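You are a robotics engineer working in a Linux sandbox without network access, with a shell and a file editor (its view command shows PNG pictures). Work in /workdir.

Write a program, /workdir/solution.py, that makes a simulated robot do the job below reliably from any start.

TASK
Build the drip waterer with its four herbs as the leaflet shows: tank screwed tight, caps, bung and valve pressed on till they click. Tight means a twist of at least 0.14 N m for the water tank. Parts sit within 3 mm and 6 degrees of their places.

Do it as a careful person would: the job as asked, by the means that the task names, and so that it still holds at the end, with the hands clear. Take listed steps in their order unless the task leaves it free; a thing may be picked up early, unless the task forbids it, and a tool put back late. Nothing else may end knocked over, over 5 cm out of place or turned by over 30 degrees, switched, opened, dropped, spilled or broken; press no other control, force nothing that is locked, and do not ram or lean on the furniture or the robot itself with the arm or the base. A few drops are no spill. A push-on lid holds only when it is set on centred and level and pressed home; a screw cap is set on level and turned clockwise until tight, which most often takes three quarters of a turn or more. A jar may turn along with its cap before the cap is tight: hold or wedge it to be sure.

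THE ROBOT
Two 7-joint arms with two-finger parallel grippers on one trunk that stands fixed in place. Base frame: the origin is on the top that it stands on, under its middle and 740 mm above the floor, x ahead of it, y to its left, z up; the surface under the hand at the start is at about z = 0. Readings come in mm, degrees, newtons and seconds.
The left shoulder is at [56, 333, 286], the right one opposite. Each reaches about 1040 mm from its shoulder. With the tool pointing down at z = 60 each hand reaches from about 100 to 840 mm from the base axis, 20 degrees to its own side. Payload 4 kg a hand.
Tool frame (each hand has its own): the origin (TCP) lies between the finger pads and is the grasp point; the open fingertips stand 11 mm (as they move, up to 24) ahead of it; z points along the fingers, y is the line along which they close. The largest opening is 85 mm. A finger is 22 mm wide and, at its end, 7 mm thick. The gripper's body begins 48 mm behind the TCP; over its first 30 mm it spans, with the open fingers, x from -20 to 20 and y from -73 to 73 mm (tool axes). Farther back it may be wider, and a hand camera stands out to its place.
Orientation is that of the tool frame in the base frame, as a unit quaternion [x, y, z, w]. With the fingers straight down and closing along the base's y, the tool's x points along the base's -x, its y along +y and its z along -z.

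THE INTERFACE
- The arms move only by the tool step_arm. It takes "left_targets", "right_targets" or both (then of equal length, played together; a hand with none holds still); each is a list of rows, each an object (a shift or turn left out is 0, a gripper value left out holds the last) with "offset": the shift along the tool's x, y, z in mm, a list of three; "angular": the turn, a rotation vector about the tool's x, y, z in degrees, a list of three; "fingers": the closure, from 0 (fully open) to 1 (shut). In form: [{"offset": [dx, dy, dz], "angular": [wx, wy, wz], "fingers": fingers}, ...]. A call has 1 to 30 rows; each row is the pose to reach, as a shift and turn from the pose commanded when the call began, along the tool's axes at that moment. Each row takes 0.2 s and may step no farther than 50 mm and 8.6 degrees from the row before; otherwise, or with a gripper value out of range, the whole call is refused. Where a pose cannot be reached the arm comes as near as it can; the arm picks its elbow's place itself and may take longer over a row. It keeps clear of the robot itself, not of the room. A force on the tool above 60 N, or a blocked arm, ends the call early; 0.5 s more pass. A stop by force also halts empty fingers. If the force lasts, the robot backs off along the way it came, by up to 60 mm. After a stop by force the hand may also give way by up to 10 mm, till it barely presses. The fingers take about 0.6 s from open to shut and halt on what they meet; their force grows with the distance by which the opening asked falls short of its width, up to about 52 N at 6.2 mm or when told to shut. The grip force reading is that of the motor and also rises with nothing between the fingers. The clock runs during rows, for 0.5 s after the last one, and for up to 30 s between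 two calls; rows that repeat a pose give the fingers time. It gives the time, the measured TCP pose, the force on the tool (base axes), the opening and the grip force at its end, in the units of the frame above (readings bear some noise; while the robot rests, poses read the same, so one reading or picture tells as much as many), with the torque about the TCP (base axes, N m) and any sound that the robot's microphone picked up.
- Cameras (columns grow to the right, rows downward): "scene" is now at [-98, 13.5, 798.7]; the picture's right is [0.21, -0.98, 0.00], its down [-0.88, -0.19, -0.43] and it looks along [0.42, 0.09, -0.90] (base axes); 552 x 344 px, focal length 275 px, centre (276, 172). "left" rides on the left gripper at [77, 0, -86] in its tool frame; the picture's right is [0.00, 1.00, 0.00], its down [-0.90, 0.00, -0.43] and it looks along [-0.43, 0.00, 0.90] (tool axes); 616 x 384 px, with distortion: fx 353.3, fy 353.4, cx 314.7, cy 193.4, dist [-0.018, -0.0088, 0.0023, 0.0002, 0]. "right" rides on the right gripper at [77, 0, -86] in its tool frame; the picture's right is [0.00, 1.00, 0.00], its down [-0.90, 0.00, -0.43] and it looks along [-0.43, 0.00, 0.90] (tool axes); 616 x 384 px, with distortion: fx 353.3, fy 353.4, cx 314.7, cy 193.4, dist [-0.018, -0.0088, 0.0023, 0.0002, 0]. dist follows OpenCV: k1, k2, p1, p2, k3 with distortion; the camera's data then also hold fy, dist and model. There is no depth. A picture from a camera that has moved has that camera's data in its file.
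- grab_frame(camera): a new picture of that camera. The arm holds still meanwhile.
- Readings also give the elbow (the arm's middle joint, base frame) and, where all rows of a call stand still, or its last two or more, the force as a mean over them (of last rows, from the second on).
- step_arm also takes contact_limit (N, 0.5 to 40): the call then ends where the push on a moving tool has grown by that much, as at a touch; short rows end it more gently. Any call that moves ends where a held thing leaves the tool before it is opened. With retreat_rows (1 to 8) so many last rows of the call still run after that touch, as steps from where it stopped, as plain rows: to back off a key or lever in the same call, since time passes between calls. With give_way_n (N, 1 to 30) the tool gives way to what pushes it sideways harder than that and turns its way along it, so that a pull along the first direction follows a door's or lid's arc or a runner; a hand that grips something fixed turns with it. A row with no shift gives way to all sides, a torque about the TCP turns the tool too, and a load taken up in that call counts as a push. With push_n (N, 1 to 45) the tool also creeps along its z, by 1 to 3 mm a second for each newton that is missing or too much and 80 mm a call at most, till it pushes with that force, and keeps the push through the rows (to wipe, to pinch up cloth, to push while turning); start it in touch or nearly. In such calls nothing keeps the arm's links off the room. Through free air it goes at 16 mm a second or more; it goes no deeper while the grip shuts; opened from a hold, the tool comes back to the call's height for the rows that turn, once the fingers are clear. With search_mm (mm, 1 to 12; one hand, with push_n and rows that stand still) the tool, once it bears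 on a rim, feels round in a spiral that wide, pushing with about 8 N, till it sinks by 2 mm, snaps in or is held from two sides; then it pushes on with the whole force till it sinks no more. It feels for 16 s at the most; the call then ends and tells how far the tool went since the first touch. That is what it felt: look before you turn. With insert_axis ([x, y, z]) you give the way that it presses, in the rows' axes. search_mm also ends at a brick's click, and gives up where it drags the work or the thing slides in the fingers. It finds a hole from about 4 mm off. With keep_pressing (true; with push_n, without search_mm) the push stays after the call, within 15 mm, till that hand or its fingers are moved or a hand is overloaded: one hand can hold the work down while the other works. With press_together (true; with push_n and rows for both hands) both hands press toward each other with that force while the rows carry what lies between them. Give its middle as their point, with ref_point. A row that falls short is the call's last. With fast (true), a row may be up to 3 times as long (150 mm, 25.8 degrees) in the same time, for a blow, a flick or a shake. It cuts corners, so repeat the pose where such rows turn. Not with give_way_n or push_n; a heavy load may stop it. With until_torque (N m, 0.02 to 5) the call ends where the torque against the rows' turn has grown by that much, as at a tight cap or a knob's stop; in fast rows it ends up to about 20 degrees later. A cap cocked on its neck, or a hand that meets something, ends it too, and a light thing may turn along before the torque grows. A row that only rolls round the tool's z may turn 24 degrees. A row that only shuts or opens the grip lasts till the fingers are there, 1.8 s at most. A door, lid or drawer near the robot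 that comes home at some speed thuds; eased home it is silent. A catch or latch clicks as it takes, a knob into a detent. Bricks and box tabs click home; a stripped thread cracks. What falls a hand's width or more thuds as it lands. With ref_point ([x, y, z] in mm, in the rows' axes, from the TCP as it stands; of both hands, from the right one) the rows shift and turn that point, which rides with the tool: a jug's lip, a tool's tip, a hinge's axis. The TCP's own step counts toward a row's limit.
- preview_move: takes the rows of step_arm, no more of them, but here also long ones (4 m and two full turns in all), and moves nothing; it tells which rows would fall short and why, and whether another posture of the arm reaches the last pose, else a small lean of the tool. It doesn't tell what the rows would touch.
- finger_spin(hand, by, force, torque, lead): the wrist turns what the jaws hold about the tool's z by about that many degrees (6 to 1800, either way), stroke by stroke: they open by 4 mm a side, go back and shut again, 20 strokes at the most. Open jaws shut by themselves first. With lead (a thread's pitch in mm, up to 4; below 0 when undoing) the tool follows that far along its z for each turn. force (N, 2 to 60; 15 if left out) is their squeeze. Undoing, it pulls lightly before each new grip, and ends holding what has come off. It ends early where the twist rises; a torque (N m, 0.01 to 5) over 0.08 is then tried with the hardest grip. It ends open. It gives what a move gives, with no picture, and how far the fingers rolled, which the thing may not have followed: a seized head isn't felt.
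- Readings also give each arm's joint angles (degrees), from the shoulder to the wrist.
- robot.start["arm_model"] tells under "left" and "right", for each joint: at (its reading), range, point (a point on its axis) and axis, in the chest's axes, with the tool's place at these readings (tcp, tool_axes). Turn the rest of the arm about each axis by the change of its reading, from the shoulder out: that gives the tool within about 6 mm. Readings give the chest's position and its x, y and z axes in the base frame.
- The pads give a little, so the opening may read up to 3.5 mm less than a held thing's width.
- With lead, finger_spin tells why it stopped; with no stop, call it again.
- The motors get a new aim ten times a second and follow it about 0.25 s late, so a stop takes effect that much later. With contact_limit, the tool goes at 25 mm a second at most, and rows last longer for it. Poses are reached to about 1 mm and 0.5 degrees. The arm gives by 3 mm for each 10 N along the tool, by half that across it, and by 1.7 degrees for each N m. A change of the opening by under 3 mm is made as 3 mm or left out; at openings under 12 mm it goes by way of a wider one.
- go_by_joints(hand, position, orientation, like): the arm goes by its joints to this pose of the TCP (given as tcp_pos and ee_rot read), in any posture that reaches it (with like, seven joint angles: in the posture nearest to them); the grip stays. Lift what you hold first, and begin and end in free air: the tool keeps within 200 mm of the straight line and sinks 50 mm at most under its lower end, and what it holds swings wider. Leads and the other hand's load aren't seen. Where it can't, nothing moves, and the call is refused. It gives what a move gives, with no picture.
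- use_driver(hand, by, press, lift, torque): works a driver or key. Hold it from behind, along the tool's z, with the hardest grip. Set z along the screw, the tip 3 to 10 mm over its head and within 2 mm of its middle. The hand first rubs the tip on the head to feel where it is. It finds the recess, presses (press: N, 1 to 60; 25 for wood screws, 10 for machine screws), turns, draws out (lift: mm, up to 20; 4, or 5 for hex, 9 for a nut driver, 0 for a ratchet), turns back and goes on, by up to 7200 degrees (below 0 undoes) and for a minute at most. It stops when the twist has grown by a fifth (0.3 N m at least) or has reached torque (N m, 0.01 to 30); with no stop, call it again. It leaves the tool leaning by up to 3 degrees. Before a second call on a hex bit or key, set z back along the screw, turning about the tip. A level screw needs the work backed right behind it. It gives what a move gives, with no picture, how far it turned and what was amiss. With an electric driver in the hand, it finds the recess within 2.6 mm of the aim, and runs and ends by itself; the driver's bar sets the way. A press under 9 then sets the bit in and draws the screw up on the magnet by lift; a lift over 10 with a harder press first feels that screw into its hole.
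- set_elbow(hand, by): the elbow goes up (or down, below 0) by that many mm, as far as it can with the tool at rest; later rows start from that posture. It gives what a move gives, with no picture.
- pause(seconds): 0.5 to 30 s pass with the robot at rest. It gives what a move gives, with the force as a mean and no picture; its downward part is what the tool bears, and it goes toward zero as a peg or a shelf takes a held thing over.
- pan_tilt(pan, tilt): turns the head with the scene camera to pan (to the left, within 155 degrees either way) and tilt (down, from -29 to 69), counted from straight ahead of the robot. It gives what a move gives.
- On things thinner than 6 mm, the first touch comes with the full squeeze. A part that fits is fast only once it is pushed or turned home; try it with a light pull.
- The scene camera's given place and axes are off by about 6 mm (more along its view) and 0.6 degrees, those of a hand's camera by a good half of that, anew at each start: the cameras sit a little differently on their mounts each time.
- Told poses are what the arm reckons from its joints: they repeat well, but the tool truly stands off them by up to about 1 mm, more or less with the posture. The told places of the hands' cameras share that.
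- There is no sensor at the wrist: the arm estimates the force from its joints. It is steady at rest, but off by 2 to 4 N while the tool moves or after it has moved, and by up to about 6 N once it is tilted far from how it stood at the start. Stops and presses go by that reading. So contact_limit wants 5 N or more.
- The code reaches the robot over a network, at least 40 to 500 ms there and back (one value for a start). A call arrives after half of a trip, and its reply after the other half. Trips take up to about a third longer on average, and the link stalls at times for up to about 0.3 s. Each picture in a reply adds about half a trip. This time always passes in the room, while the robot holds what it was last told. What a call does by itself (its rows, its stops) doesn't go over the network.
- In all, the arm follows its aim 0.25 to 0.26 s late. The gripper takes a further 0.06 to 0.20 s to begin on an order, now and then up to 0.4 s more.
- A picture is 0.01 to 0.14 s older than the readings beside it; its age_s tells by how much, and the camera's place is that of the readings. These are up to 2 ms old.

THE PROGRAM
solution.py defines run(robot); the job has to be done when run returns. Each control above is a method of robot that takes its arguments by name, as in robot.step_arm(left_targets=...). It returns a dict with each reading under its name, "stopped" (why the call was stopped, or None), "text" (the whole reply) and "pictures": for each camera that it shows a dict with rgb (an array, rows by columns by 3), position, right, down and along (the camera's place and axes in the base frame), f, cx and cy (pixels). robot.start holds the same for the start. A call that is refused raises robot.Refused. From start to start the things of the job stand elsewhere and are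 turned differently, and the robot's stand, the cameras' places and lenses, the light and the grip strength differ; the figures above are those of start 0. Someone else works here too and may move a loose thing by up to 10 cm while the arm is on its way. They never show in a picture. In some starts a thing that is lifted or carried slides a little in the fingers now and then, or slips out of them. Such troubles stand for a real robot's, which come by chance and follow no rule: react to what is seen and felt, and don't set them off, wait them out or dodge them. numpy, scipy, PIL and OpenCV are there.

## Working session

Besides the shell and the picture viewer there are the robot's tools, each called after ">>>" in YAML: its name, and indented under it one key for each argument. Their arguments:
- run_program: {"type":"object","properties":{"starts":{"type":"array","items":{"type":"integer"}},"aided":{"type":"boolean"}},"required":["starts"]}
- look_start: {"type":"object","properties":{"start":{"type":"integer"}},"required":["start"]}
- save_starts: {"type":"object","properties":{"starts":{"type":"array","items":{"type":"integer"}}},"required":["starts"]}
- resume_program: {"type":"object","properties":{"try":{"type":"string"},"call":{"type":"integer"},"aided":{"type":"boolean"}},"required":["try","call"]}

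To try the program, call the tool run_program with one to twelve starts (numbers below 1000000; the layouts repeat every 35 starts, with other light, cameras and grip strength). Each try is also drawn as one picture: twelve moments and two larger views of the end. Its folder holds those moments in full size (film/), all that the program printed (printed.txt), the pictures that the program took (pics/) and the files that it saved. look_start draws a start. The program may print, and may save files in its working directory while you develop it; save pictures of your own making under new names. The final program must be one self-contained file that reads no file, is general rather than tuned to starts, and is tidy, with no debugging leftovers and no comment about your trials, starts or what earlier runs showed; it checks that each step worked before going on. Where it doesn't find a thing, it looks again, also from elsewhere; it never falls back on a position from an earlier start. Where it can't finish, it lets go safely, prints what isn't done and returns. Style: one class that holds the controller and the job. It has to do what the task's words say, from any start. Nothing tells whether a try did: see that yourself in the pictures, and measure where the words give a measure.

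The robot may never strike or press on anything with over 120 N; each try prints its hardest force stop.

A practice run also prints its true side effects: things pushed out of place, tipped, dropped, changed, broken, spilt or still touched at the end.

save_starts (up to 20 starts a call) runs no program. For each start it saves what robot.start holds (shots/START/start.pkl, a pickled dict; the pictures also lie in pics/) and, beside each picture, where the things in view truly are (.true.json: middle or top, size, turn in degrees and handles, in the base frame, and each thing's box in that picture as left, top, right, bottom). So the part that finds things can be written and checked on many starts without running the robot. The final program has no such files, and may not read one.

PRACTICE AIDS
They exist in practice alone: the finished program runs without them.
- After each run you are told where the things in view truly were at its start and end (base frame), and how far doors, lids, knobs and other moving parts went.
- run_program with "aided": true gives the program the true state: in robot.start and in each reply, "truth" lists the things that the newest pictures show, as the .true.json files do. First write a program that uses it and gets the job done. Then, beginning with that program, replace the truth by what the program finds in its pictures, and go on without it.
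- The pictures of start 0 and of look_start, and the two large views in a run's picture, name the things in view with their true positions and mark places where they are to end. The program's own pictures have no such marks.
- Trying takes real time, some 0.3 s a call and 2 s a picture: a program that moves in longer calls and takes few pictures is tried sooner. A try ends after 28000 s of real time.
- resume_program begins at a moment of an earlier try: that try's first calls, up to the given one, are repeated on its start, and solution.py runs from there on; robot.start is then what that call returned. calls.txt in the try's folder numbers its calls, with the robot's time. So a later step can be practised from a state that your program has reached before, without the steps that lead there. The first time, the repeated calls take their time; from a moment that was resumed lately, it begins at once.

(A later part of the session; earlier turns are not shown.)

```bash
cd /workdir && wc -l src/*.py && cat build.py && cat src/a_geom.py src/b_kit.py
```

```text
  193 src/a_geom.py
  159 src/b_kit.py
  313 src/c_see.py
  314 src/d_arm.py
  115 src/e_look.py
  140 src/f_find.py
  131 src/g_handle.py
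  325 src/h_job.py
 1690 total
import glob
open('/workdir/main.py','w').write(''.join(open(f).read() for f in sorted(glob.glob('/workdir/src/*.py'))))
"""Builds the drip waterer in the order of its leaflet.

The head camera finds the bench; the hand cameras find every part by its colour and
measure it by fitting its outline.  Each part is then picked, measured again in the
fingers, set into its seat and checked.  Units: mm, degrees, newtons; poses are 4 x 4.
"""
import itertools
from types import SimpleNamespace as Record

import cv2
import numpy as np
from scipy.sparse.csgraph import dijkstra
from scipy.spatial.distance import cdist
from scipy.spatial.transform import Rotation

HANDS = ("right", "left")
UP = np.array([0.0, 0.0, 1.0])


# ---------------------------------------------------------------------------- geometry

def shift(x=0.0, y=0.0, z=0.0):
    pose = np.eye(4)
    pose[:3, 3] = x, y, z
    return pose


def twist(step):
    """The pose of a shift followed by a rotation vector."""
    pose = shift(*step[:3])
    pose[:3, :3] = cv2.Rodrigues(np.radians(step[3:6]))[0]
    return pose


def turn(x=0.0, y=0.0, z=0.0):
    return twist([0.0, 0.0, 0.0, x, y, z])


def untwist(pose):
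    return np.r_[pose[:3, 3], Rotation.from_matrix(pose[:3, :3]).as_rotvec(degrees=True)]


def inverse(pose):
    return np.linalg.inv(pose)


def apply(pose, points):
    return points @ np.swapaxes(pose[..., :3, :3], -1, -2) + pose[..., None, :3, 3]


def unit(vectors):
    return vectors / (np.linalg.norm(vectors, axis=-1, keepdims=True) + 1e-9)


def angle(a, b):
    return np.degrees(np.arccos(np.clip((unit(a) * unit(b)).sum(-1), -1, 1)))


def pointing(yaw, tilt):
    """A tool that points down; a positive tilt brings its camera to the low side."""
    return turn(z=yaw) @ turn(y=180.0 - tilt)


def grid(*axes):
    return np.stack(np.meshgrid(*axes, indexing="ij"), -1).reshape(-1, len(axes))


def join(records):
    """One record of arrays from several; None if there are none."""
    records = [vars(record) for record in records if record]
    return Record(**{key: np.concatenate([r[key] for r in records]) for key in records[0]}) if records else None


def circle(radius, z, sides):
    """A polygon whose sides touch the circle; with four sides, a square."""
    angles = (np.arange(sides) + 0.5) * 2 * np.pi / sides
    corner = radius / np.cos(np.pi / sides)
    return np.c_[corner * np.cos(angles), corner * np.sin(angles), np.full(sides, z)]


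def box(low, high, colour=None, at=np.eye(4)):
    low, high = np.array(low, float), np.array(high, float)
    return Record(colour=colour, points=apply(at, grid(*zip(low, high))), rounding=0.0,
                  frame=at @ shift(*(low + high) / 2), half=np.abs(high - low) / 2)


def lathe(profile, colour=None, at=np.eye(4), sides=32):
    """A convex turned piece from its (height, radius) profile."""
    heights, radii = np.array(profile, float).T
    points = np.vstack([circle(radius, z, sides) for z, radius in profile])
    return Record(colour=colour, points=apply(at, points), rounding=radii.max(),
                  frame=at @ shift(z=(heights[0] + heights[-1]) / 2),
                  half=np.array([radii.max(), radii.max(), np.ptp(heights) / 2]))


def moved(piece, pose):
    return Record(**{**vars(piece), "points": apply(pose, piece.points), "frame": pose @ piece.frame})


def rim(radius, z, colour, at=np.eye(4), sides=24, hole=False):
    """An edge on a level face, which shows more of the colour than the hole or ground beside it."""
    points = apply(at, circle(radius, z, sides))[::-1 if hole else 1]
    return Record(colour=colour, start=points, end=np.roll(points, -1, 0), normal=at[:3, 2])


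def gather(placed):
    """Packs (pose, piece) pairs into arrays for distance and sight tests."""
    return Record(into=inverse(np.array([pose @ piece.frame for pose, piece in placed])),
                  half=np.array([piece.half for _, piece in placed]),
                  rounding=np.array([piece.rounding for _, piece in placed]))


def gaps(centres, radii, solids):
    """For each set of balls (first axis) and each solid, the room between them."""
    into = solids.into[:, :3].astype(np.float32)
    flat = centres.reshape(-1, 3).astype(np.float32)
    core = (solids.half - solids.rounding[:, None] * [1, 1, 0]).astype(np.float32)
    x, y, z = (np.maximum(np.abs(flat @ into[:, k, :3].T + into[:, k, 3]) - core[:, k], 0) for k in range(3))
    side = np.maximum(np.sqrt(x * x + y * y) - solids.rounding.astype(np.float32), 0)
    apart = np.sqrt(side * side + z * z).reshape(len(centres), len(radii), len(into))
    return (apart - radii[:, None].astype(np.float32)).min(1)


def hidden(eye, points, solids, pad=0.0):
    """Which points lie behind or inside a solid, seen from the eye."""
    start = apply(solids.into, eye[None])
    way = apply(solids.into, points) - start + 1e-9
    half = solids.half[:, None] + pad
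    a, b = (-half - start) / way, (half - start) / way
    enter, leave = np.minimum(a, b).max(2), np.maximum(a, b).min(2)
    crossed = (enter < leave) & (enter < 1) & (enter > 0)
    along = -(start[..., :2] * way[..., :2]).sum(2) / (way[..., :2] ** 2).sum(2)
    nearest = start[..., :2] + np.clip(along, enter, np.minimum(leave, 1))[..., None] * way[..., :2]
    radius = np.where(solids.rounding > 0, solids.rounding + pad, np.inf)[:, None]
    return (crossed & (np.linalg.norm(nearest, axis=2) < radius)).any(0)


def balls(pieces, largest=60.0):
    """Balls that fill the pieces, as centres and radii."""
    centres, radii = [], []
    for piece in pieces:
        radius = min(piece.half.min(), largest)
        axes = [np.linspace(-room, room, int(np.ceil(room / radius - 0.1)) + 1) for room in piece.half - radius]
        inner = grid(*axes)
        if piece.rounding:
            out = np.linalg.norm(inner[:, :2], axis=1, keepdims=True) + 1e-9
            inner[:, :2] *= np.minimum(1, (piece.rounding - radius) / out)
        centres.append(apply(piece.frame, inner))
        radii.append(np.full(len(inner), radius + 0.25 * max(radius - 4, 0) * (not piece.rounding)))
    return np.vstack(centres), np.concatenate(radii)


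def zyz(rotations):
    """Both sets of Euler angles of the rotations."""
    first = np.stack([np.arctan2(rotations[:, 1, 2], rotations[:, 0, 2]),
                      np.arccos(np.clip(rotations[:, 2, 2], -1, 1)),
                      np.arctan2(rotations[:, 2, 1], -rotations[:, 2, 0])], 1)
    return first, first * [1, -1, 1] + [np.pi, 0, np.pi]


# ------------------------------------------------------------------------ the gripper

CAMERA = shift(77, 0, -86) @ turn(y=-25.5) @ turn(z=90)
PAD_HALF = 11.0
HOVER = 95.0
PATIENCE = 4
PARKED = np.array([0.0, -15, 0, 50, 0, 60, 0])


def fingertip(opening):
    """How far the fingertips stand ahead of the TCP."""
    return -32.85 + np.sqrt(57.15 ** 2 - (opening / 2 - 5.3) ** 2)


def fingers(opening):
    tip, inner = fingertip(opening), opening / 2
    return [box([-wide, side * (inner + near), tip - back], [wide, side * (inner + far), tip - front])
            for side in (1, -1)
            for wide, near, far, back, front in ((PAD_HALF, 0, 7, 38, 0), (8, 7, 14, 40, 6), (14, 2, 33, 54, 36))
            ] + [box([-19, side * (inner - 5), -60], [19, side * min(inner + 42, 73), tip - 48]) for side in (1, -1)]


def pad(side):
    """The pad of a fully open finger, with its rounded end."""
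    piece = box([-11, side * 42.5, -27], [11, side * 49.3, 11], "black")
    piece.points = np.array([[x * mirror, side * y, z] for x, z in ((10.7, -27), (10.7, 7.5), (9.3, 9.9), (0, 10.7))
                             for mirror in (1, -1) for y in (42.5, 49.3)])
    return piece


HAND_BODY = [box([-20, -73, -100], [20, 73, -50]), lathe([(-170, 42), (-80, 42)]),
             lathe([(-330, 50), (-150, 50)]), box([30, -17, -118], [100, 17, -80]),
             box([-58, -17, -121], [-26, 17, -81]), box([30, -47, -169], [74, 47, -137])]


# ---------------------------------------------------------------------------- the kit

CORNERS = [shift(58 * x, 58 * y) for x, y in ((1, 1), (1, -1), (-1, -1), (-1, 1))]
DRAIN = shift(x=-78)
UNDERSIDE = turn(x=180)
RACK_HOLES = [shift(-23.5, y) for y in (-72, -23.5, 25, 73.5)] + [shift(26.5, y) for y in (25, 73.5)]
POST_IN_RACK = shift(26.5, -47, 4)


def shape(pieces, rims=(), count=0, rests=(0,), lays=(0,), square=False, grasps=(), squeeze=9.0, reach=0.0):
    """A kind of thing.

    rests: the tilts at which it can lie; lays: those at which it may be put down; grasps: the bands (lowest and
    highest place, width) by which it can be held, the first for fitting it; reach: the lowest height on it that
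    the fingers may cover in its seat.
    """
    points = np.vstack([piece.points for piece in pieces])
    return Record(pieces=pieces, rims=list(rims), count=count, rests=rests, lays=lays, square=square, grasps=grasps,
                  squeeze=squeeze, reach=reach, points=points, size=np.linalg.norm(np.ptp(points, axis=0)) / 2)


SHAPES = {
    "base": shape(
        [box([-103, -103, 0], [103, 103, 16], "plate"), box([-18, -18, 16], [18, 18, 44], "plate"),
         lathe([(16, 11), (28.5, 11)], "plate", DRAIN)]
        + [lathe([(16, 26.5), (30.5, 26.5)], "plate", at) for at in CORNERS]
        + [box([97, -104, 10], [104, 104, 20.5], "plate", turn(z=a)) for a in (0, 90, 180, 270)],
        [rim(10.2, 44, "light", sides=4, hole=True), rim(17.85, 44, "light", sides=4),
         rim(5.9, 28.5, "light", DRAIN, 12, hole=True), rim(11.05, 28.5, "light", DRAIN, 12),
         rim(98.2, 20.5, "light", sides=4, hole=True)]
        + [rim(23.2, 30.5, "light", at, hole=True) for at in CORNERS]
        + [rim(26.5, 30.5, "light", at) for at in CORNERS], square=True),
    "cross": shape(
        [box([-18.8, -18.8, 0], [18.8, 18.8, 29.7], "green"), lathe([(30, 5.2), (42, 5.2)], "green")]
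        + [lathe([(24, 6.3), (72, 6.3)], "green", turn(z=a) @ shift(z=19) @ turn(y=90)) for a in (45, 135, 225, 315)]
        + [lathe([(7.3, 11.5), (30.8, 11.5)], "green", at) for at in CORNERS]
        + [lathe([(30.8, 9), (35.7, 9)], "green", at) for at in CORNERS],
        [rim(5.7, 35.7, "light", at, 12, hole=True) for at in CORNERS],
        count=1, square=True, grasps=[(8, 30, 38.4)], reach=14),
    "tank": shape(
        [lathe([(0, 29.5), (17.5, 29.5)], "green"), lathe([(17.5, 29), (100, 29.5)], "clear")],
        [rim(29.5, 100, "clear"), rim(26.3, 100, "clear", hole=True)],
        count=1, rests=(90, 0), lays=(0, 90), grasps=[(45, 100, 59), (18, 50, 59)], squeeze=6, reach=40),
    "lid": shape(
        [lathe([(6, 29.5), (16, 29.5), (18, 11)], "green"), lathe([(0, 22.5), (6, 22.5)], "green"),
         lathe([(16, 10.7), (30, 10.7)], "green")],
        [rim(4.8, 30, "light", sides=12, hole=True)],
        count=1, grasps=[(18, 30, 21.4)], squeeze=7, reach=19),
    "herb": shape(
        [lathe([(46, 21), (47, 21)], "soil"), lathe([(38.5, 25), (46, 25)], "clay"),
         lathe([(0, 18), (38.5, 22.5)], "clay"), lathe([(47, 14), (70, 14), (83, 5)], "soil")],
        [rim(21.5, 46, "clay", hole=True)],
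        count=4, grasps=[(38.5, 46, 50)], squeeze=4, reach=18),
    "strainer": shape(
        [lathe([(16, 29.5), (31, 29.5)], "white"), lathe([(0, 25), (2, 26.5), (16, 26.5)], "white")],
        [rim(23.5, 31, "light", hole=True)],
        count=1, grasps=[(16, 31, 59)], squeeze=5, reach=19),
    "cap": shape(
        [lathe([(0, 12.3), (18.6, 12.3), (20, 11.5)], "red")],
        [rim(11.5, 20, "any"), rim(12.3, 0, "any", UNDERSIDE), rim(9.5, 0, "light", UNDERSIDE, hole=True)],
        count=4, rests=(0, 90, 180), lays=(0, 90), grasps=[(0, 20, 25)]),
    "bung": shape(
        [lathe([(10.3, 11.65), (23.8, 11.65), (25, 11)], "yellow"), lathe([(0, 3.6), (2, 4.8), (10.3, 4.8)], "yellow")],
        [rim(11, 25, "any"), rim(11.65, -10.3, "any", UNDERSIDE), rim(3.9, 0, "any", UNDERSIDE, 12)],
        count=1, rests=(0, 54, 90, 180), lays=(90,), grasps=[(10, 25, 24.2)], reach=11.5),
    "valve": shape(
        [lathe([(10.3, 8.7), (24, 8.7), (25, 7.8)], "blue"), lathe([(0, 3), (2.4, 4), (10.3, 4)], "blue")],
        [rim(7.8, 25, "any"), rim(8.7, -10.3, "any", UNDERSIDE), rim(3.3, 0, "any", UNDERSIDE, 12)],
        count=1, rests=(90, 0, 180), lays=(90,), grasps=[(10, 25, 18), (19, 37, 18)], reach=8),
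    "dripper": shape(
        [lathe([(42.2, 7.3), (52, 7.3)], "black"), lathe([(0.2, 1.4), (10.8, 4.8), (42.2, 4.8)], "black")],
        [rim(6.8, 52, "any")],
        count=4, rests=(86,), lays=(86,), grasps=[(42, 52, 14.6), (14, 32, 9.6), (2, 18, 9.6)], squeeze=6, reach=28),
    "post": shape(
        [lathe([(0, 8.4), (2, 10), (148, 10), (150, 8.4)], "any", sides=4)], [rim(8.4, 150, "any", sides=4)],
        rests=(90,), lays=(90,), square=True, grasps=[(115, 150, 20)], reach=90),
    "rack": shape(
        [lathe([(30, 5.5), (31, 5.5)], "hole", at, 12) for at in RACK_HOLES] + [box([-49, -97, 0], [49, 97, 30])],
        [rim(5.5, 30, "light", at, 12, hole=True) for at in RACK_HOLES]),
    "leaflet": shape(
        [box([-2, -213, 0], [2, 213, 90], "paper", turn(y=22)), box([-2, -213, 0], [14, 213, 318], at=turn(y=22)),
         box([-14, -213, 0], [2, 213, 305], at=shift(x=192) @ turn(y=-14)), box([60, -213, 0], [150, 213, 150])]),
    "bench": shape(
        [box([-800, -20, -100], [20, 2500, -2]), box([10, -100, -100], [200, 2500, 1500]),
         box([-1500, -200, -100], [200, -10, 1500]), box([-560, 1025, 0], [-285, 2500, 85]),
         box([-560, 1095, 0], [-285, 2500, 170]), box([-285, 1105, 0], [0, 2500, 320]),
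         box([-600, -20, 1150], [20, 2500, 1500])]),
    "open hand": shape(
        [pad(side) for side in (1, -1)]
        + [box([-wide, side * near, -60], [wide, side * far, front]) for side in (1, -1)
           for wide, near, far, front in ((8, 49, 58, 4), (19, 37, 73, -24))]),
    "low things": shape([box([-830, 0, 0], [0, 2500, 170])]),
    "tall things": shape([box([-270, 330, 0], [0, 2500, 320])]),
}
RACK_ON_BENCH, LEAFLET_ON_BENCH = shift(-298, 329), shift(-222, 612)
BAY = np.array([[-790, 10], [-10, 1090]])
MAST = [lathe([(0, 54), (100, 54)]), box([-125, -36, 95], [68, 36, 135]),
        lathe([(0, 26), (660, 26)], at=shift(-20, 0, 100) @ turn(y=-7))]
HEAD_ROOM = [box([-170, -60, 130], [40, 60, 620]), box([-260, -130, 620], [30, 130, 1100])]


TIGHT, PITCH = 0.28, 2.0


def step(kind, parent, seat, depth, entry, fixing=None, drop=0.0):
    """A step of the leaflet.  seat: the part's place on its parent; depth: how far it goes in; entry: the way
    that is left when it is surely in; drop: how far it slides by itself, as the fingers can't follow."""
    return Record(kind=kind, parent=parent, seat=seat, depth=depth, entry=entry, fixing=fixing, drop=drop)


STEPS = ([step("bung", "base", DRAIN @ shift(z=18.5), 10, 7.5, "press")]
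         + [step("herb", "base", at @ shift(z=16), 14.5, 10) for at in CORNERS]
         + [step("post", "base", shift(z=16), 28, 23), step("cross", "post", shift(z=132), 18, 13)]
         + [step("dripper", "cross", at @ shift(z=-6.3), 42, 26, drop=12) for at in CORNERS]
         + [step("cap", "cross", at @ shift(z=30.8), 15, 5, "press") for at in CORNERS]
         + [step("tank", "cross", shift(z=30), 12, 10, "screw"), step("strainer", "tank", shift(z=82.5), 17.5, 11),
            step("lid", "strainer", shift(z=24), 7, 3.5), step("valve", "lid", shift(z=20.5), 10, 7.5, "press")])


def hold(kind, grasp, lean, floors):
    """The tool's pose on a part at which the pads cover most of a grasp's band, and that share.

    floors: (normal, level) pairs, in the part's frame, that the fingers have to stay above.
    """
    form, (low, high, width) = SHAPES[kind], grasp
    tip = fingertip(width)
    places = grid(np.arange(-24.0, 25), np.arange(low - 25, high + 25))
    tools = np.tile(pointing(0, lean), (len(places), 1, 1))
    tools[:, [0, 2], 3] = places
    into = inverse(tools)
    band = apply(into, grid([0], [0], np.linspace(low, high, 15)))
    share = ((np.abs(band[..., 0]) < PAD_HALF - 0.5) & (np.abs(band[..., 2] - tip + 18) < 17.5)).mean(1)
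    share *= apply(into, form.points[::4])[..., 2].min(1) > -42
    tips = apply(tools, grid([-PAD_HALF, PAD_HALF], [-width / 2 - 4, width / 2 + 4], [tip]))
    for normal, level in floors:
        share *= (tips @ normal).min(1) >= level
    best = np.argmax(share - 0.004 * np.linalg.norm(band.mean(1) - [0, 0, tip - 14], axis=1))
    return tools[best], share[best]


def spun(kind, pose, lean, roll=0):
    """The poses, the same but for a turn about the part's axis, from which it can be held with this lean
    and with the jaws' line this far off level."""
    poses = pose @ np.array([turn(z=spin) for spin in range(0, 360, 90 if SHAPES[kind].square else 15)])
    tools = poses @ pointing(0, lean)
    return poses[(np.abs(np.abs(tools[:, 2, 1]) - np.sin(np.radians(roll))) < 0.12) & (tools[:, 2, 2] < 0.1)]


def withdrawn(tools, way, slant=True):
    """The tool poses, drawn back halfway between straight up and along the fingers, or else straight up."""
    tools = tools.copy()
    tools[..., :3, 3] += way * unit(UP - slant * tools[..., :3, 2])
    return tools


def above_bench(pose):
    return pose[2, :3], 2.0 - pose[2, 3]
```

```bash
cd /workdir && cat src/c_see.py
```

```text
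# ---------------------------------------------------------------------------- pictures

CHANNELS = {"light": (0.33, 0.34, 0.33), "black": (-0.5, -0.4, -0.1), "white": (0, 0, 1), "clear": (-1, 0, 1),
            "red": (1, -1, 0), "clay": (1.5, -1.5, 0), "yellow": (0, 1, -1), "blue": (-1, 0, 1),
            "green": (-1, 1, 0), "any": (0, 0, 0)}


def project(view, points):
    """Pixels of the points; those behind or far beside the camera land outside the picture."""
    local = apply(inverse(view.camera), points)
    x, y = np.clip(local[:, :2] / np.maximum(local[:, 2:], 5.0), -2, 2).T
    k1, k2, p1, p2 = view.distortion[:4]
    r2 = x * x + y * y
    gain = 1 + k1 * r2 + k2 * r2 * r2
    return np.c_[x * gain + 2 * p1 * x * y + p2 * (r2 + 2 * x * x),
                 y * gain + 2 * p2 * x * y + p1 * (r2 + 2 * y * y)] * view.focal + view.centre


def ground(view, pixels, z):
    """Where the pixels' rays meet the level z."""
    flat = (np.array(pixels, float).reshape(-1, 1, 2) - view.centre) / view.focal
    flat = cv2.undistortPoints(flat, np.eye(3), view.distortion)[:, 0]
    rays = np.c_[flat, np.ones(len(flat))] @ view.camera[:3, :3].T
    eye = view.camera[:3, 3]
    return eye + rays * (z - eye[2]) / np.minimum(rays[:, 2:], -0.05)


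def framed(view, pixels, border=4):
    return np.all((pixels > border) & (pixels < np.array(view.rgb.shape[1::-1]) - 1 - border), axis=1)


def sample(image, pixels):
    pixels = pixels.astype(np.float32)
    return cv2.remap(image, pixels[..., 0], pixels[..., 1], cv2.INTER_LINEAR, borderMode=cv2.BORDER_REPLICATE)


def outline(view, kind, pose, solids):
    """Points (in its own frame) on a thing's visible edges, their outward directions and colour channels."""
    form, eye = SHAPES[kind], view.camera[:3, 3]
    hulls, edges = [], []
    for piece in form.pieces:
        if apply(inverse(view.camera) @ pose, piece.points)[:, 2].min() < 15:
            continue
        pixels = project(view, apply(pose, piece.points))
        order = cv2.convexHull(pixels.astype(np.float32), returnPoints=False)[::-1, 0]
        hulls.append(pixels[order])
        if piece.colour in CHANNELS:
            edges.append((piece.points[order], piece.points[np.roll(order, -1)], piece.colour, len(hulls) - 1))
    for edge in form.rims:
        if angle(pose[:3, :3] @ edge.normal, eye - apply(pose, edge.start)[0]) < 68:
            edges.append((edge.start, edge.end, edge.colour, -1))
    if not edges:
        return np.zeros((3, 0, 3))
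    start, end = (np.vstack([edge[k] for edge in edges]) for k in (0, 1))
    channels = np.vstack([np.tile(CHANNELS[edge[2]], (len(edge[0]), 1)) for edge in edges])
    owner = np.concatenate([np.full(len(edge[0]), edge[3]) for edge in edges])
    lengths = np.linalg.norm(project(view, apply(pose, end)) - project(view, apply(pose, start)), axis=1)
    counts = np.clip(np.diff(np.r_[0, np.cumsum(lengths / 3).round()]), 0, 24).astype(int)
    index = np.repeat(np.arange(len(counts)), counts)
    share = (np.concatenate([np.arange(n) for n in counts]) + 0.5) / counts[index]
    points = start[index] + share[:, None] * (end - start)[index]
    placed = apply(pose, points)
    pixels = project(view, placed)
    along = unit(project(view, apply(pose, points + 0.01 * (end - start)[index])) - pixels)
    keep = framed(view, pixels) & ~hidden(eye, placed, solids, pad=1.5)
    for number, hull in enumerate(hulls):
        sides = unit(np.roll(hull, -1, 0) - hull)
        depth = (pixels[:, None] - hull)[..., 0] * sides[:, 1] - (pixels[:, None] - hull)[..., 1] * sides[:, 0]
        keep &= (depth.min(1) < -1.5) | np.isin(owner[index], (number, -1))
    on_rim = keep & (owner[index] < 0)
    keep[on_rim] = ~hidden(eye, placed[on_rim] + unit(eye - placed[on_rim]), gather([(pose, p) for p in form.pieces]))
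    return points[keep], np.c_[-along[:, 1], along[:, 0]][keep], channels[index][keep]


def edge_offsets(view, pixels, outward, channels, reach):
    """How far out along each direction the picture's edge lies, and how clear it is.

    An edge is a drop in the colour channel, or a strong change of any sort; with a channel of zeros, any change.
    """
    steps = np.arange(-np.ceil(reach) - 1, np.ceil(reach) + 1.1, 0.5)
    values = sample(view.logs, pixels[:, None] + steps[:, None] * outward[:, None])
    change = values[:, :-4] - values[:, 4:]
    drop = np.linalg.norm(change, axis=2) * np.where(channels.any(1), 0.3, 1)[:, None]
    drop = np.maximum(drop, (change * channels[:, None]).sum(2))
    best = np.argmax(np.minimum(drop, 0.3 * drop + 0.2) * np.exp(-0.5 * (steps[2:-2] / reach) ** 2), axis=1)
    offsets, across = steps[2:-2][best], np.linspace(-2, 2, 9)
    for _ in range(2):
        colours = sample(view.rgb, pixels[:, None] + (offsets[:, None] + across)[..., None] * outward[:, None])
        change = colours[:, :1] - colours[:, -1:]
        inside = ((colours - colours[:, -1:]) * change).sum(2) / ((change ** 2).sum(2) + 1e-6)
        offsets = offsets + np.clip(0.5 * np.clip(inside, 0, 1).sum(1) - 2.25, -0.8, 0.8)
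    return offsets, np.clip(drop[np.arange(len(best)), best] / 0.1 - 0.5, 0, 1)


def align(view, solids, kind, pose, spread, frame=None, reach=3.0):
    """Fits a thing's pose to the edges in a picture.

    spread: how far the pose may be off, along and about the axes of frame (by default level
    axes at the thing's middle); reach: how many mm to look for the edges.  The result's
    support is the share of the visible outline that the picture confirms.
    """
    if frame is None:
        frame = shift(*middle(kind, pose))
    spread, change, local = np.array(spread, float), np.zeros(6), inverse(frame) @ pose
    free = np.flatnonzero(spread)
    reach = max(2.5, reach * view.focal[0] / np.linalg.norm(frame[:3, 3] - view.camera[:3, 3]))
    for span in np.r_[np.geomspace(reach, 2, 2 + int(np.log2(reach))), 1.5]:
        points, outward, channels = outline(view, kind, frame @ twist(change) @ local, solids)
        if not len(points):
            return Record(pose=pose, change=change, count=0, support=0.0)
        pixels, *moved = (project(view, apply(frame @ twist(change + nudge) @ local, points))
                          for nudge in np.r_[np.zeros((1, 6)), 0.01 * np.eye(6)[free]])
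        slopes = ((moved - pixels) * outward).sum(2).T / 0.01
        errors, clear = edge_offsets(view, pixels, outward, channels, span)
        left = errors
        for scale in np.array([4, 2, 1, 1]) * max(0.6, span / 5):
            weights = clear / (1 + (left / scale) ** 2) * min(1, 50 / len(errors)) / 0.4 ** 2
            normal = slopes.T @ (slopes * weights[:, None]) + np.diag(spread[free] ** -2)
            step = np.linalg.solve(normal, slopes.T @ (errors * weights) - change[free] / spread[free] ** 2)
            left = errors - slopes @ step
        change[free] += step
    return Record(pose=frame @ twist(change) @ local, change=change, count=len(left),
                  support=((np.abs(left) < 1.2) & (clear > 0.4)).sum() / max(len(left), 12))


def middle(kind, pose):
    return apply(pose, SHAPES[kind].points.max(0)[None] * UP / 2)[0]


def resting(kind, tilt, heading, x, y, level=0.0):
    """The pose of a thing that lies with its middle over (x, y)."""
    pose = turn(z=heading) @ turn(y=tilt)
    pose[:3, 3] = (np.array([x, y, 0.0]) - middle(kind, pose)) * [1, 1, 0]
    return shift(z=level - apply(pose, SHAPES[kind].points)[:, 2].min()) @ pose


def open_pixels(view, solids, bench=None):
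    """Which pixels look at the bench top with no solid between; with the bench's pose, at this kit's bay."""
    rows, columns = view.rgb.shape[:2]
    spots = ground(view, grid(range(2, rows, 4), range(2, columns, 4))[:, ::-1], 2.0)
    free = ~hidden(view.camera[:3, 3], spots, solids, pad=2.0)
    if bench is not None:
        spots = apply(inverse(bench), spots)[:, :2]
        free &= np.all((spots > BAY[0] - 10) & (spots < BAY[1] + 10), 1)
    return cv2.resize(cv2.erode(np.uint8(free).reshape(rows // 4, -1), np.ones((3, 3))), (columns, rows)) > 0


def from_above(view, image, xs, ys, z):
    """An image laid on the level z; what the picture doesn't show is 0."""
    pixels = project(view, grid(xs, ys, [z]))
    return sample(image, pixels.reshape(len(xs), len(ys), 2)) * framed(view, pixels, 1).reshape(len(xs), len(ys))


def evidence(view, valid):
    """For each colour, how much every pixel speaks for it (1) or against it (-1); 0 where it isn't valid."""
    warmth, tint = np.moveaxis(view.logs @ np.float32([[0.55, 0.83], [0.28, -1.38], [-0.83, 0.55]]), 2, 0)
    light = view.logs[..., 1]
    wood = valid & (warmth > 0.27) & (np.abs(tint) < 0.14)
    if wood.sum() > 2000:
        tint = tint - np.median(tint[wood])
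    paleness = np.percentile(np.r_[warmth[valid & (np.abs(tint) < 0.14)], 0.5], 80) - warmth
    wood = (wood & (np.abs(tint) < 0.08)).astype(np.float32)

    def nearby(values, usual):
        for size, weight in ((161, 0.002), (35, 0.03)):
            usual = (cv2.blur(values * wood, (size, size)) + weight * usual) / (cv2.blur(wood, (size, size)) + weight)
        return usual

    shade, pale = nearby(light, np.median(light)) - light, 1 - warmth / nearby(warmth, 0.5)
    plain = (0.17 - np.abs(tint)) / 0.05
    maps = {"red": [(tint - 0.42) / 0.15], "clay": [(tint - 0.1) / 0.06, (0.55 - tint) / 0.1],
            "yellow": [(warmth - 2.5 * tint - 1.15) / 0.2, (warmth - 0.6) / 0.15], "blue": [(-warmth - 0.17) / 0.12],
            "green": [(-tint - 0.16) / 0.08, (0.6 - warmth) / 0.1, (warmth + 0.55) / 0.1],
            "black": [(shade + 0.6 * pale - 0.55) / 0.2, (shade - 0.1) / 0.15, plain + 1],
            "plate": [(pale - 0.55) / 0.15, plain], "white": [(pale - 0.4) / 0.15, plain, (0.75 - shade) / 0.2],
            "clear": [(pale - 0.3) / 0.25, plain], "paper": [(paleness - 0.29) / 0.06], "hole": [(shade - 0.45) / 0.25]}
    maps = {colour: np.clip(np.min(parts, axis=0), -1, 1) * valid for colour, parts in maps.items()}
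    for colour in ("red", "yellow", "blue"):
        maps[colour] = np.maximum(maps[colour], -np.clip((view.rgb.max(2) - 18) / 20, 0, 1))
    clutter = np.max([maps[colour] for colour in maps if colour != "hole"] + [np.float32(0.3) * ~valid], axis=0)
    return {**maps, "soil": np.maximum(maps["black"], maps["green"]), "clutter": clutter, "valid": np.float32(valid)}


def stencils(view, kind, pose, origin, scale, size):
    """The thing's picture, as one mask for each of its colours."""
    def mask(points):
        pixels = (project(view, apply(pose, points)) - origin) * scale
        hull = cv2.convexHull((16 * (pixels - 0.5 * unit(pixels - pixels.mean(0)))).astype(np.int32))
        return cv2.fillConvexPoly(np.zeros((size, size), np.float32), hull, 1, shift=4)

    if kind == "tank" and pose[2, 2] > 0.9:
        # Upright, the clear tank shows only its rim and, through its mouth, its floor.
        outer, mouth, floor = (mask(circle(radius, z, 24)) for radius, z in ((30, 100), (26.3, 100), (27, 17.5)))
        return {"clear": outer - mouth, "green": mouth * floor}
    pieces, masks, covered = [piece for piece in SHAPES[kind].pieces if piece.colour], {}, 0
    for piece in sorted(pieces, key=lambda piece: np.linalg.norm((pose @ piece.frame - view.camera)[:3, 3])):
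        shown = mask(piece.points) * (1 - covered)
        masks[piece.colour], covered = masks.get(piece.colour, 0) + shown, covered + shown
    return masks


def match(view, maps, kind, poses, slack, size=64):
    """Slides a thing from the poses over the bench, by up to slack, to where its colours fit best."""
    centre = middle(kind, poses[0])
    scale = size * apply(inverse(view.camera), centre[None])[0, 2] / (2.6 * SHAPES[kind].size * view.focal[0])
    margin = int(size * slack / (2.6 * SHAPES[kind].size)) + 1
    pixel = project(view, centre[None])[0]
    origin = pixel - size / 2 / scale
    warp = np.c_[scale * np.eye(2), margin - scale * origin]
    colours = {piece.colour for piece in SHAPES[kind].pieces if piece.colour} | {"valid", "clutter"}
    crops = {colour: cv2.warpAffine(maps[colour], warp, (size + 2 * margin,) * 2) for colour in colours}
    best = None
    for pose in poses:
        masks = stencils(view, kind, pose, origin, scale, size)
        whole = sum(masks.values())
        ring = cv2.dilate(whole, np.ones((11, 11))) - cv2.dilate(whole, np.ones((5, 5)))
        masks["clutter"] = -ring * whole.sum() / (ring.sum() + 1)
        scores = sum(cv2.matchTemplate(crops[colour], mask, cv2.TM_CCORR) for colour, mask in masks.items())
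        row, column = np.unravel_index(np.argmax(scores), scores.shape)
        score = scores[row, column]
        if best is None or score > best.area * scale ** 2:
            move = ground(view, pixel + np.array([column - margin, row - margin]) / scale, centre[2])[0] - centre
            shown = (crops["valid"][row:row + size, column:column + size] * whole).sum() / (whole.sum() + 1)
            best = Record(kind=kind, pose=shift(*move) @ pose, area=score / scale ** 2,
                          quality=score / (whole.sum() + 1), shown=shown)
    return best


def recognise(view, maps, kind, x, y, slack, level=0.0):
    """The best of all the ways in which a thing can lie near (x, y)."""
    form, found = SHAPES[kind], []
    for tilt in form.rests:
        span = 360 if tilt % 180 else 90 if form.square else 1
        poses = [resting(kind, tilt, heading, x, y, level) for heading in range(0, span, 15)]
        pose = match(view, maps, kind, poses, slack).pose
        around = shift(*middle(kind, pose))
        poses = [around @ turn(z=by) @ inverse(around) @ pose for by in (range(-9, 10, 3) if span > 1 else [0])]
        found.append(match(view, maps, kind, poses, 0.2 * form.size))
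    return max(found, key=lambda each: each.area * (1.04 if each is found[0] else 1))


def settle(looks, maps, kind, pose):
    """Fits a thing on the bench to the edges in its pictures, from this pose and from all other ways to lie there.

    looks: (view, solids) pairs, the newest first; the older ones count where they still show the thing.
    """
    form, (view, solids), poses = SHAPES[kind], looks[0], [pose]
    for tilt in form.rests if len(form.rests) > 1 else ():
        for heading in range(0, 360 if tilt % 180 else 1, 20):
            guess = resting(kind, tilt, heading, *middle(kind, pose)[:2])
            poses.append(match(view, maps, kind, [guess], 0.8 * form.size).pose)
    fits = [align(view, solids, kind, pose, [3, 3, 0, 0, 0, 6 * (form.square or abs(pose[2, 2]) < 0.9)], reach=4)
            for pose in poses]
    fits = sorted(fits, key=lambda fit: -fit.support)[:8]
    supports = [[fit.support for fit in fits]] + [
        [align(*look, kind, fit.pose, [1, 1, 0, 0, 0, 1], reach=2).support for fit in fits] for look in looks[1:]]
    usual = [abs(angle(fit.pose[:3, 2], UP) - form.rests[0]) < 5 for fit in fits]
    scores = np.mean([row for row in supports if max(row) > 0.6 or row is supports[0]], axis=0)
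    return fits[np.argmax(scores + 0.08 * np.array(usual))]


def blobs(view, maps, kind, colour):
    """Places on the bench where the picture has a patch of the colour, of about a thing's size."""
    form = SHAPES[kind]
    mask = cv2.morphologyEx((maps[colour] > 0).astype(np.uint8), cv2.MORPH_OPEN, np.ones((2, 2)))
    _, _, stats, centres = cv2.connectedComponentsWithStats(mask)
    places = ground(view, centres, middle(kind, resting(kind, form.rests[0], 0, 0, 0))[2])
    areas = stats[:, 4] * (apply(inverse(view.camera), places)[:, 2] / view.focal[0] / form.size) ** 2
    return [places[k] for k in np.argsort(-areas) if k and 0.13 < areas[k] < 5]


def erase(view, maps, kind, pose):
    """Takes the pixels that a thing explains out of the evidence."""
    covered = np.zeros(view.rgb.shape[:2], np.uint8)
    for piece in SHAPES[kind].pieces:
        cv2.fillConvexPoly(covered, cv2.convexHull(project(view, apply(pose, piece.points)).astype(np.int32)), 1)
    covered = cv2.dilate(covered, np.ones((3, 3))) > 0
    for image in maps.values():
        image[covered] = 0


def sightings(view, maps, hints):
    """The parts that a picture shows, at patches of their colours or near (kind, place) hints."""
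    taken = []
    for seeds in (hints, []):
        seeds = seeds + [(kind, place) for kind, form in SHAPES.items() if form.count
                         for colour in {piece.colour: 0 for piece in form.pieces}
                         for place in blobs(view, maps, kind, colour)]
        readings = [recognise(view, maps, kind, *place[:2], 0.7 * SHAPES[kind].size) for kind, place in seeds]
        for reading in sorted(readings, key=lambda each: -each.area * abs(each.quality)):
            found = match(view, maps, reading.kind, [reading.pose], 0)
            if found.shown > 0.6 and found.quality > 0.45:
                taken.append(found)
                erase(view, maps, found.kind, found.pose)
    return taken


def same_turn(thing, pose):
    """Of the poses that look the same for a standing thing, the one nearest to its last."""
    if abs(pose[2, 2]) < 0.9 or thing.pose[2, 2] * pose[2, 2] < 0.9:
        return pose
    spin = untwist(inverse(pose) @ thing.pose)[5]
    return pose @ turn(z=90 * np.round(spin / 90) if SHAPES[thing.kind].square else spin)


def hollow(view, solids, at, radius):
    """How much darker a hole at this pose is than the face round it; 0 if it doesn't show."""
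    inner, outer = (apply(at, circle(size, 0, 12)) for size in (0.5 * radius, radius + 2.2))
    if hidden(view.camera[:3, 3], outer, solids).any() or not framed(view, project(view, outer)).all():
        return 0.0
    return np.subtract(*(np.median(sample(view.logs[..., 1], project(view, ring)[None])) for ring in (outer, inner)))
```

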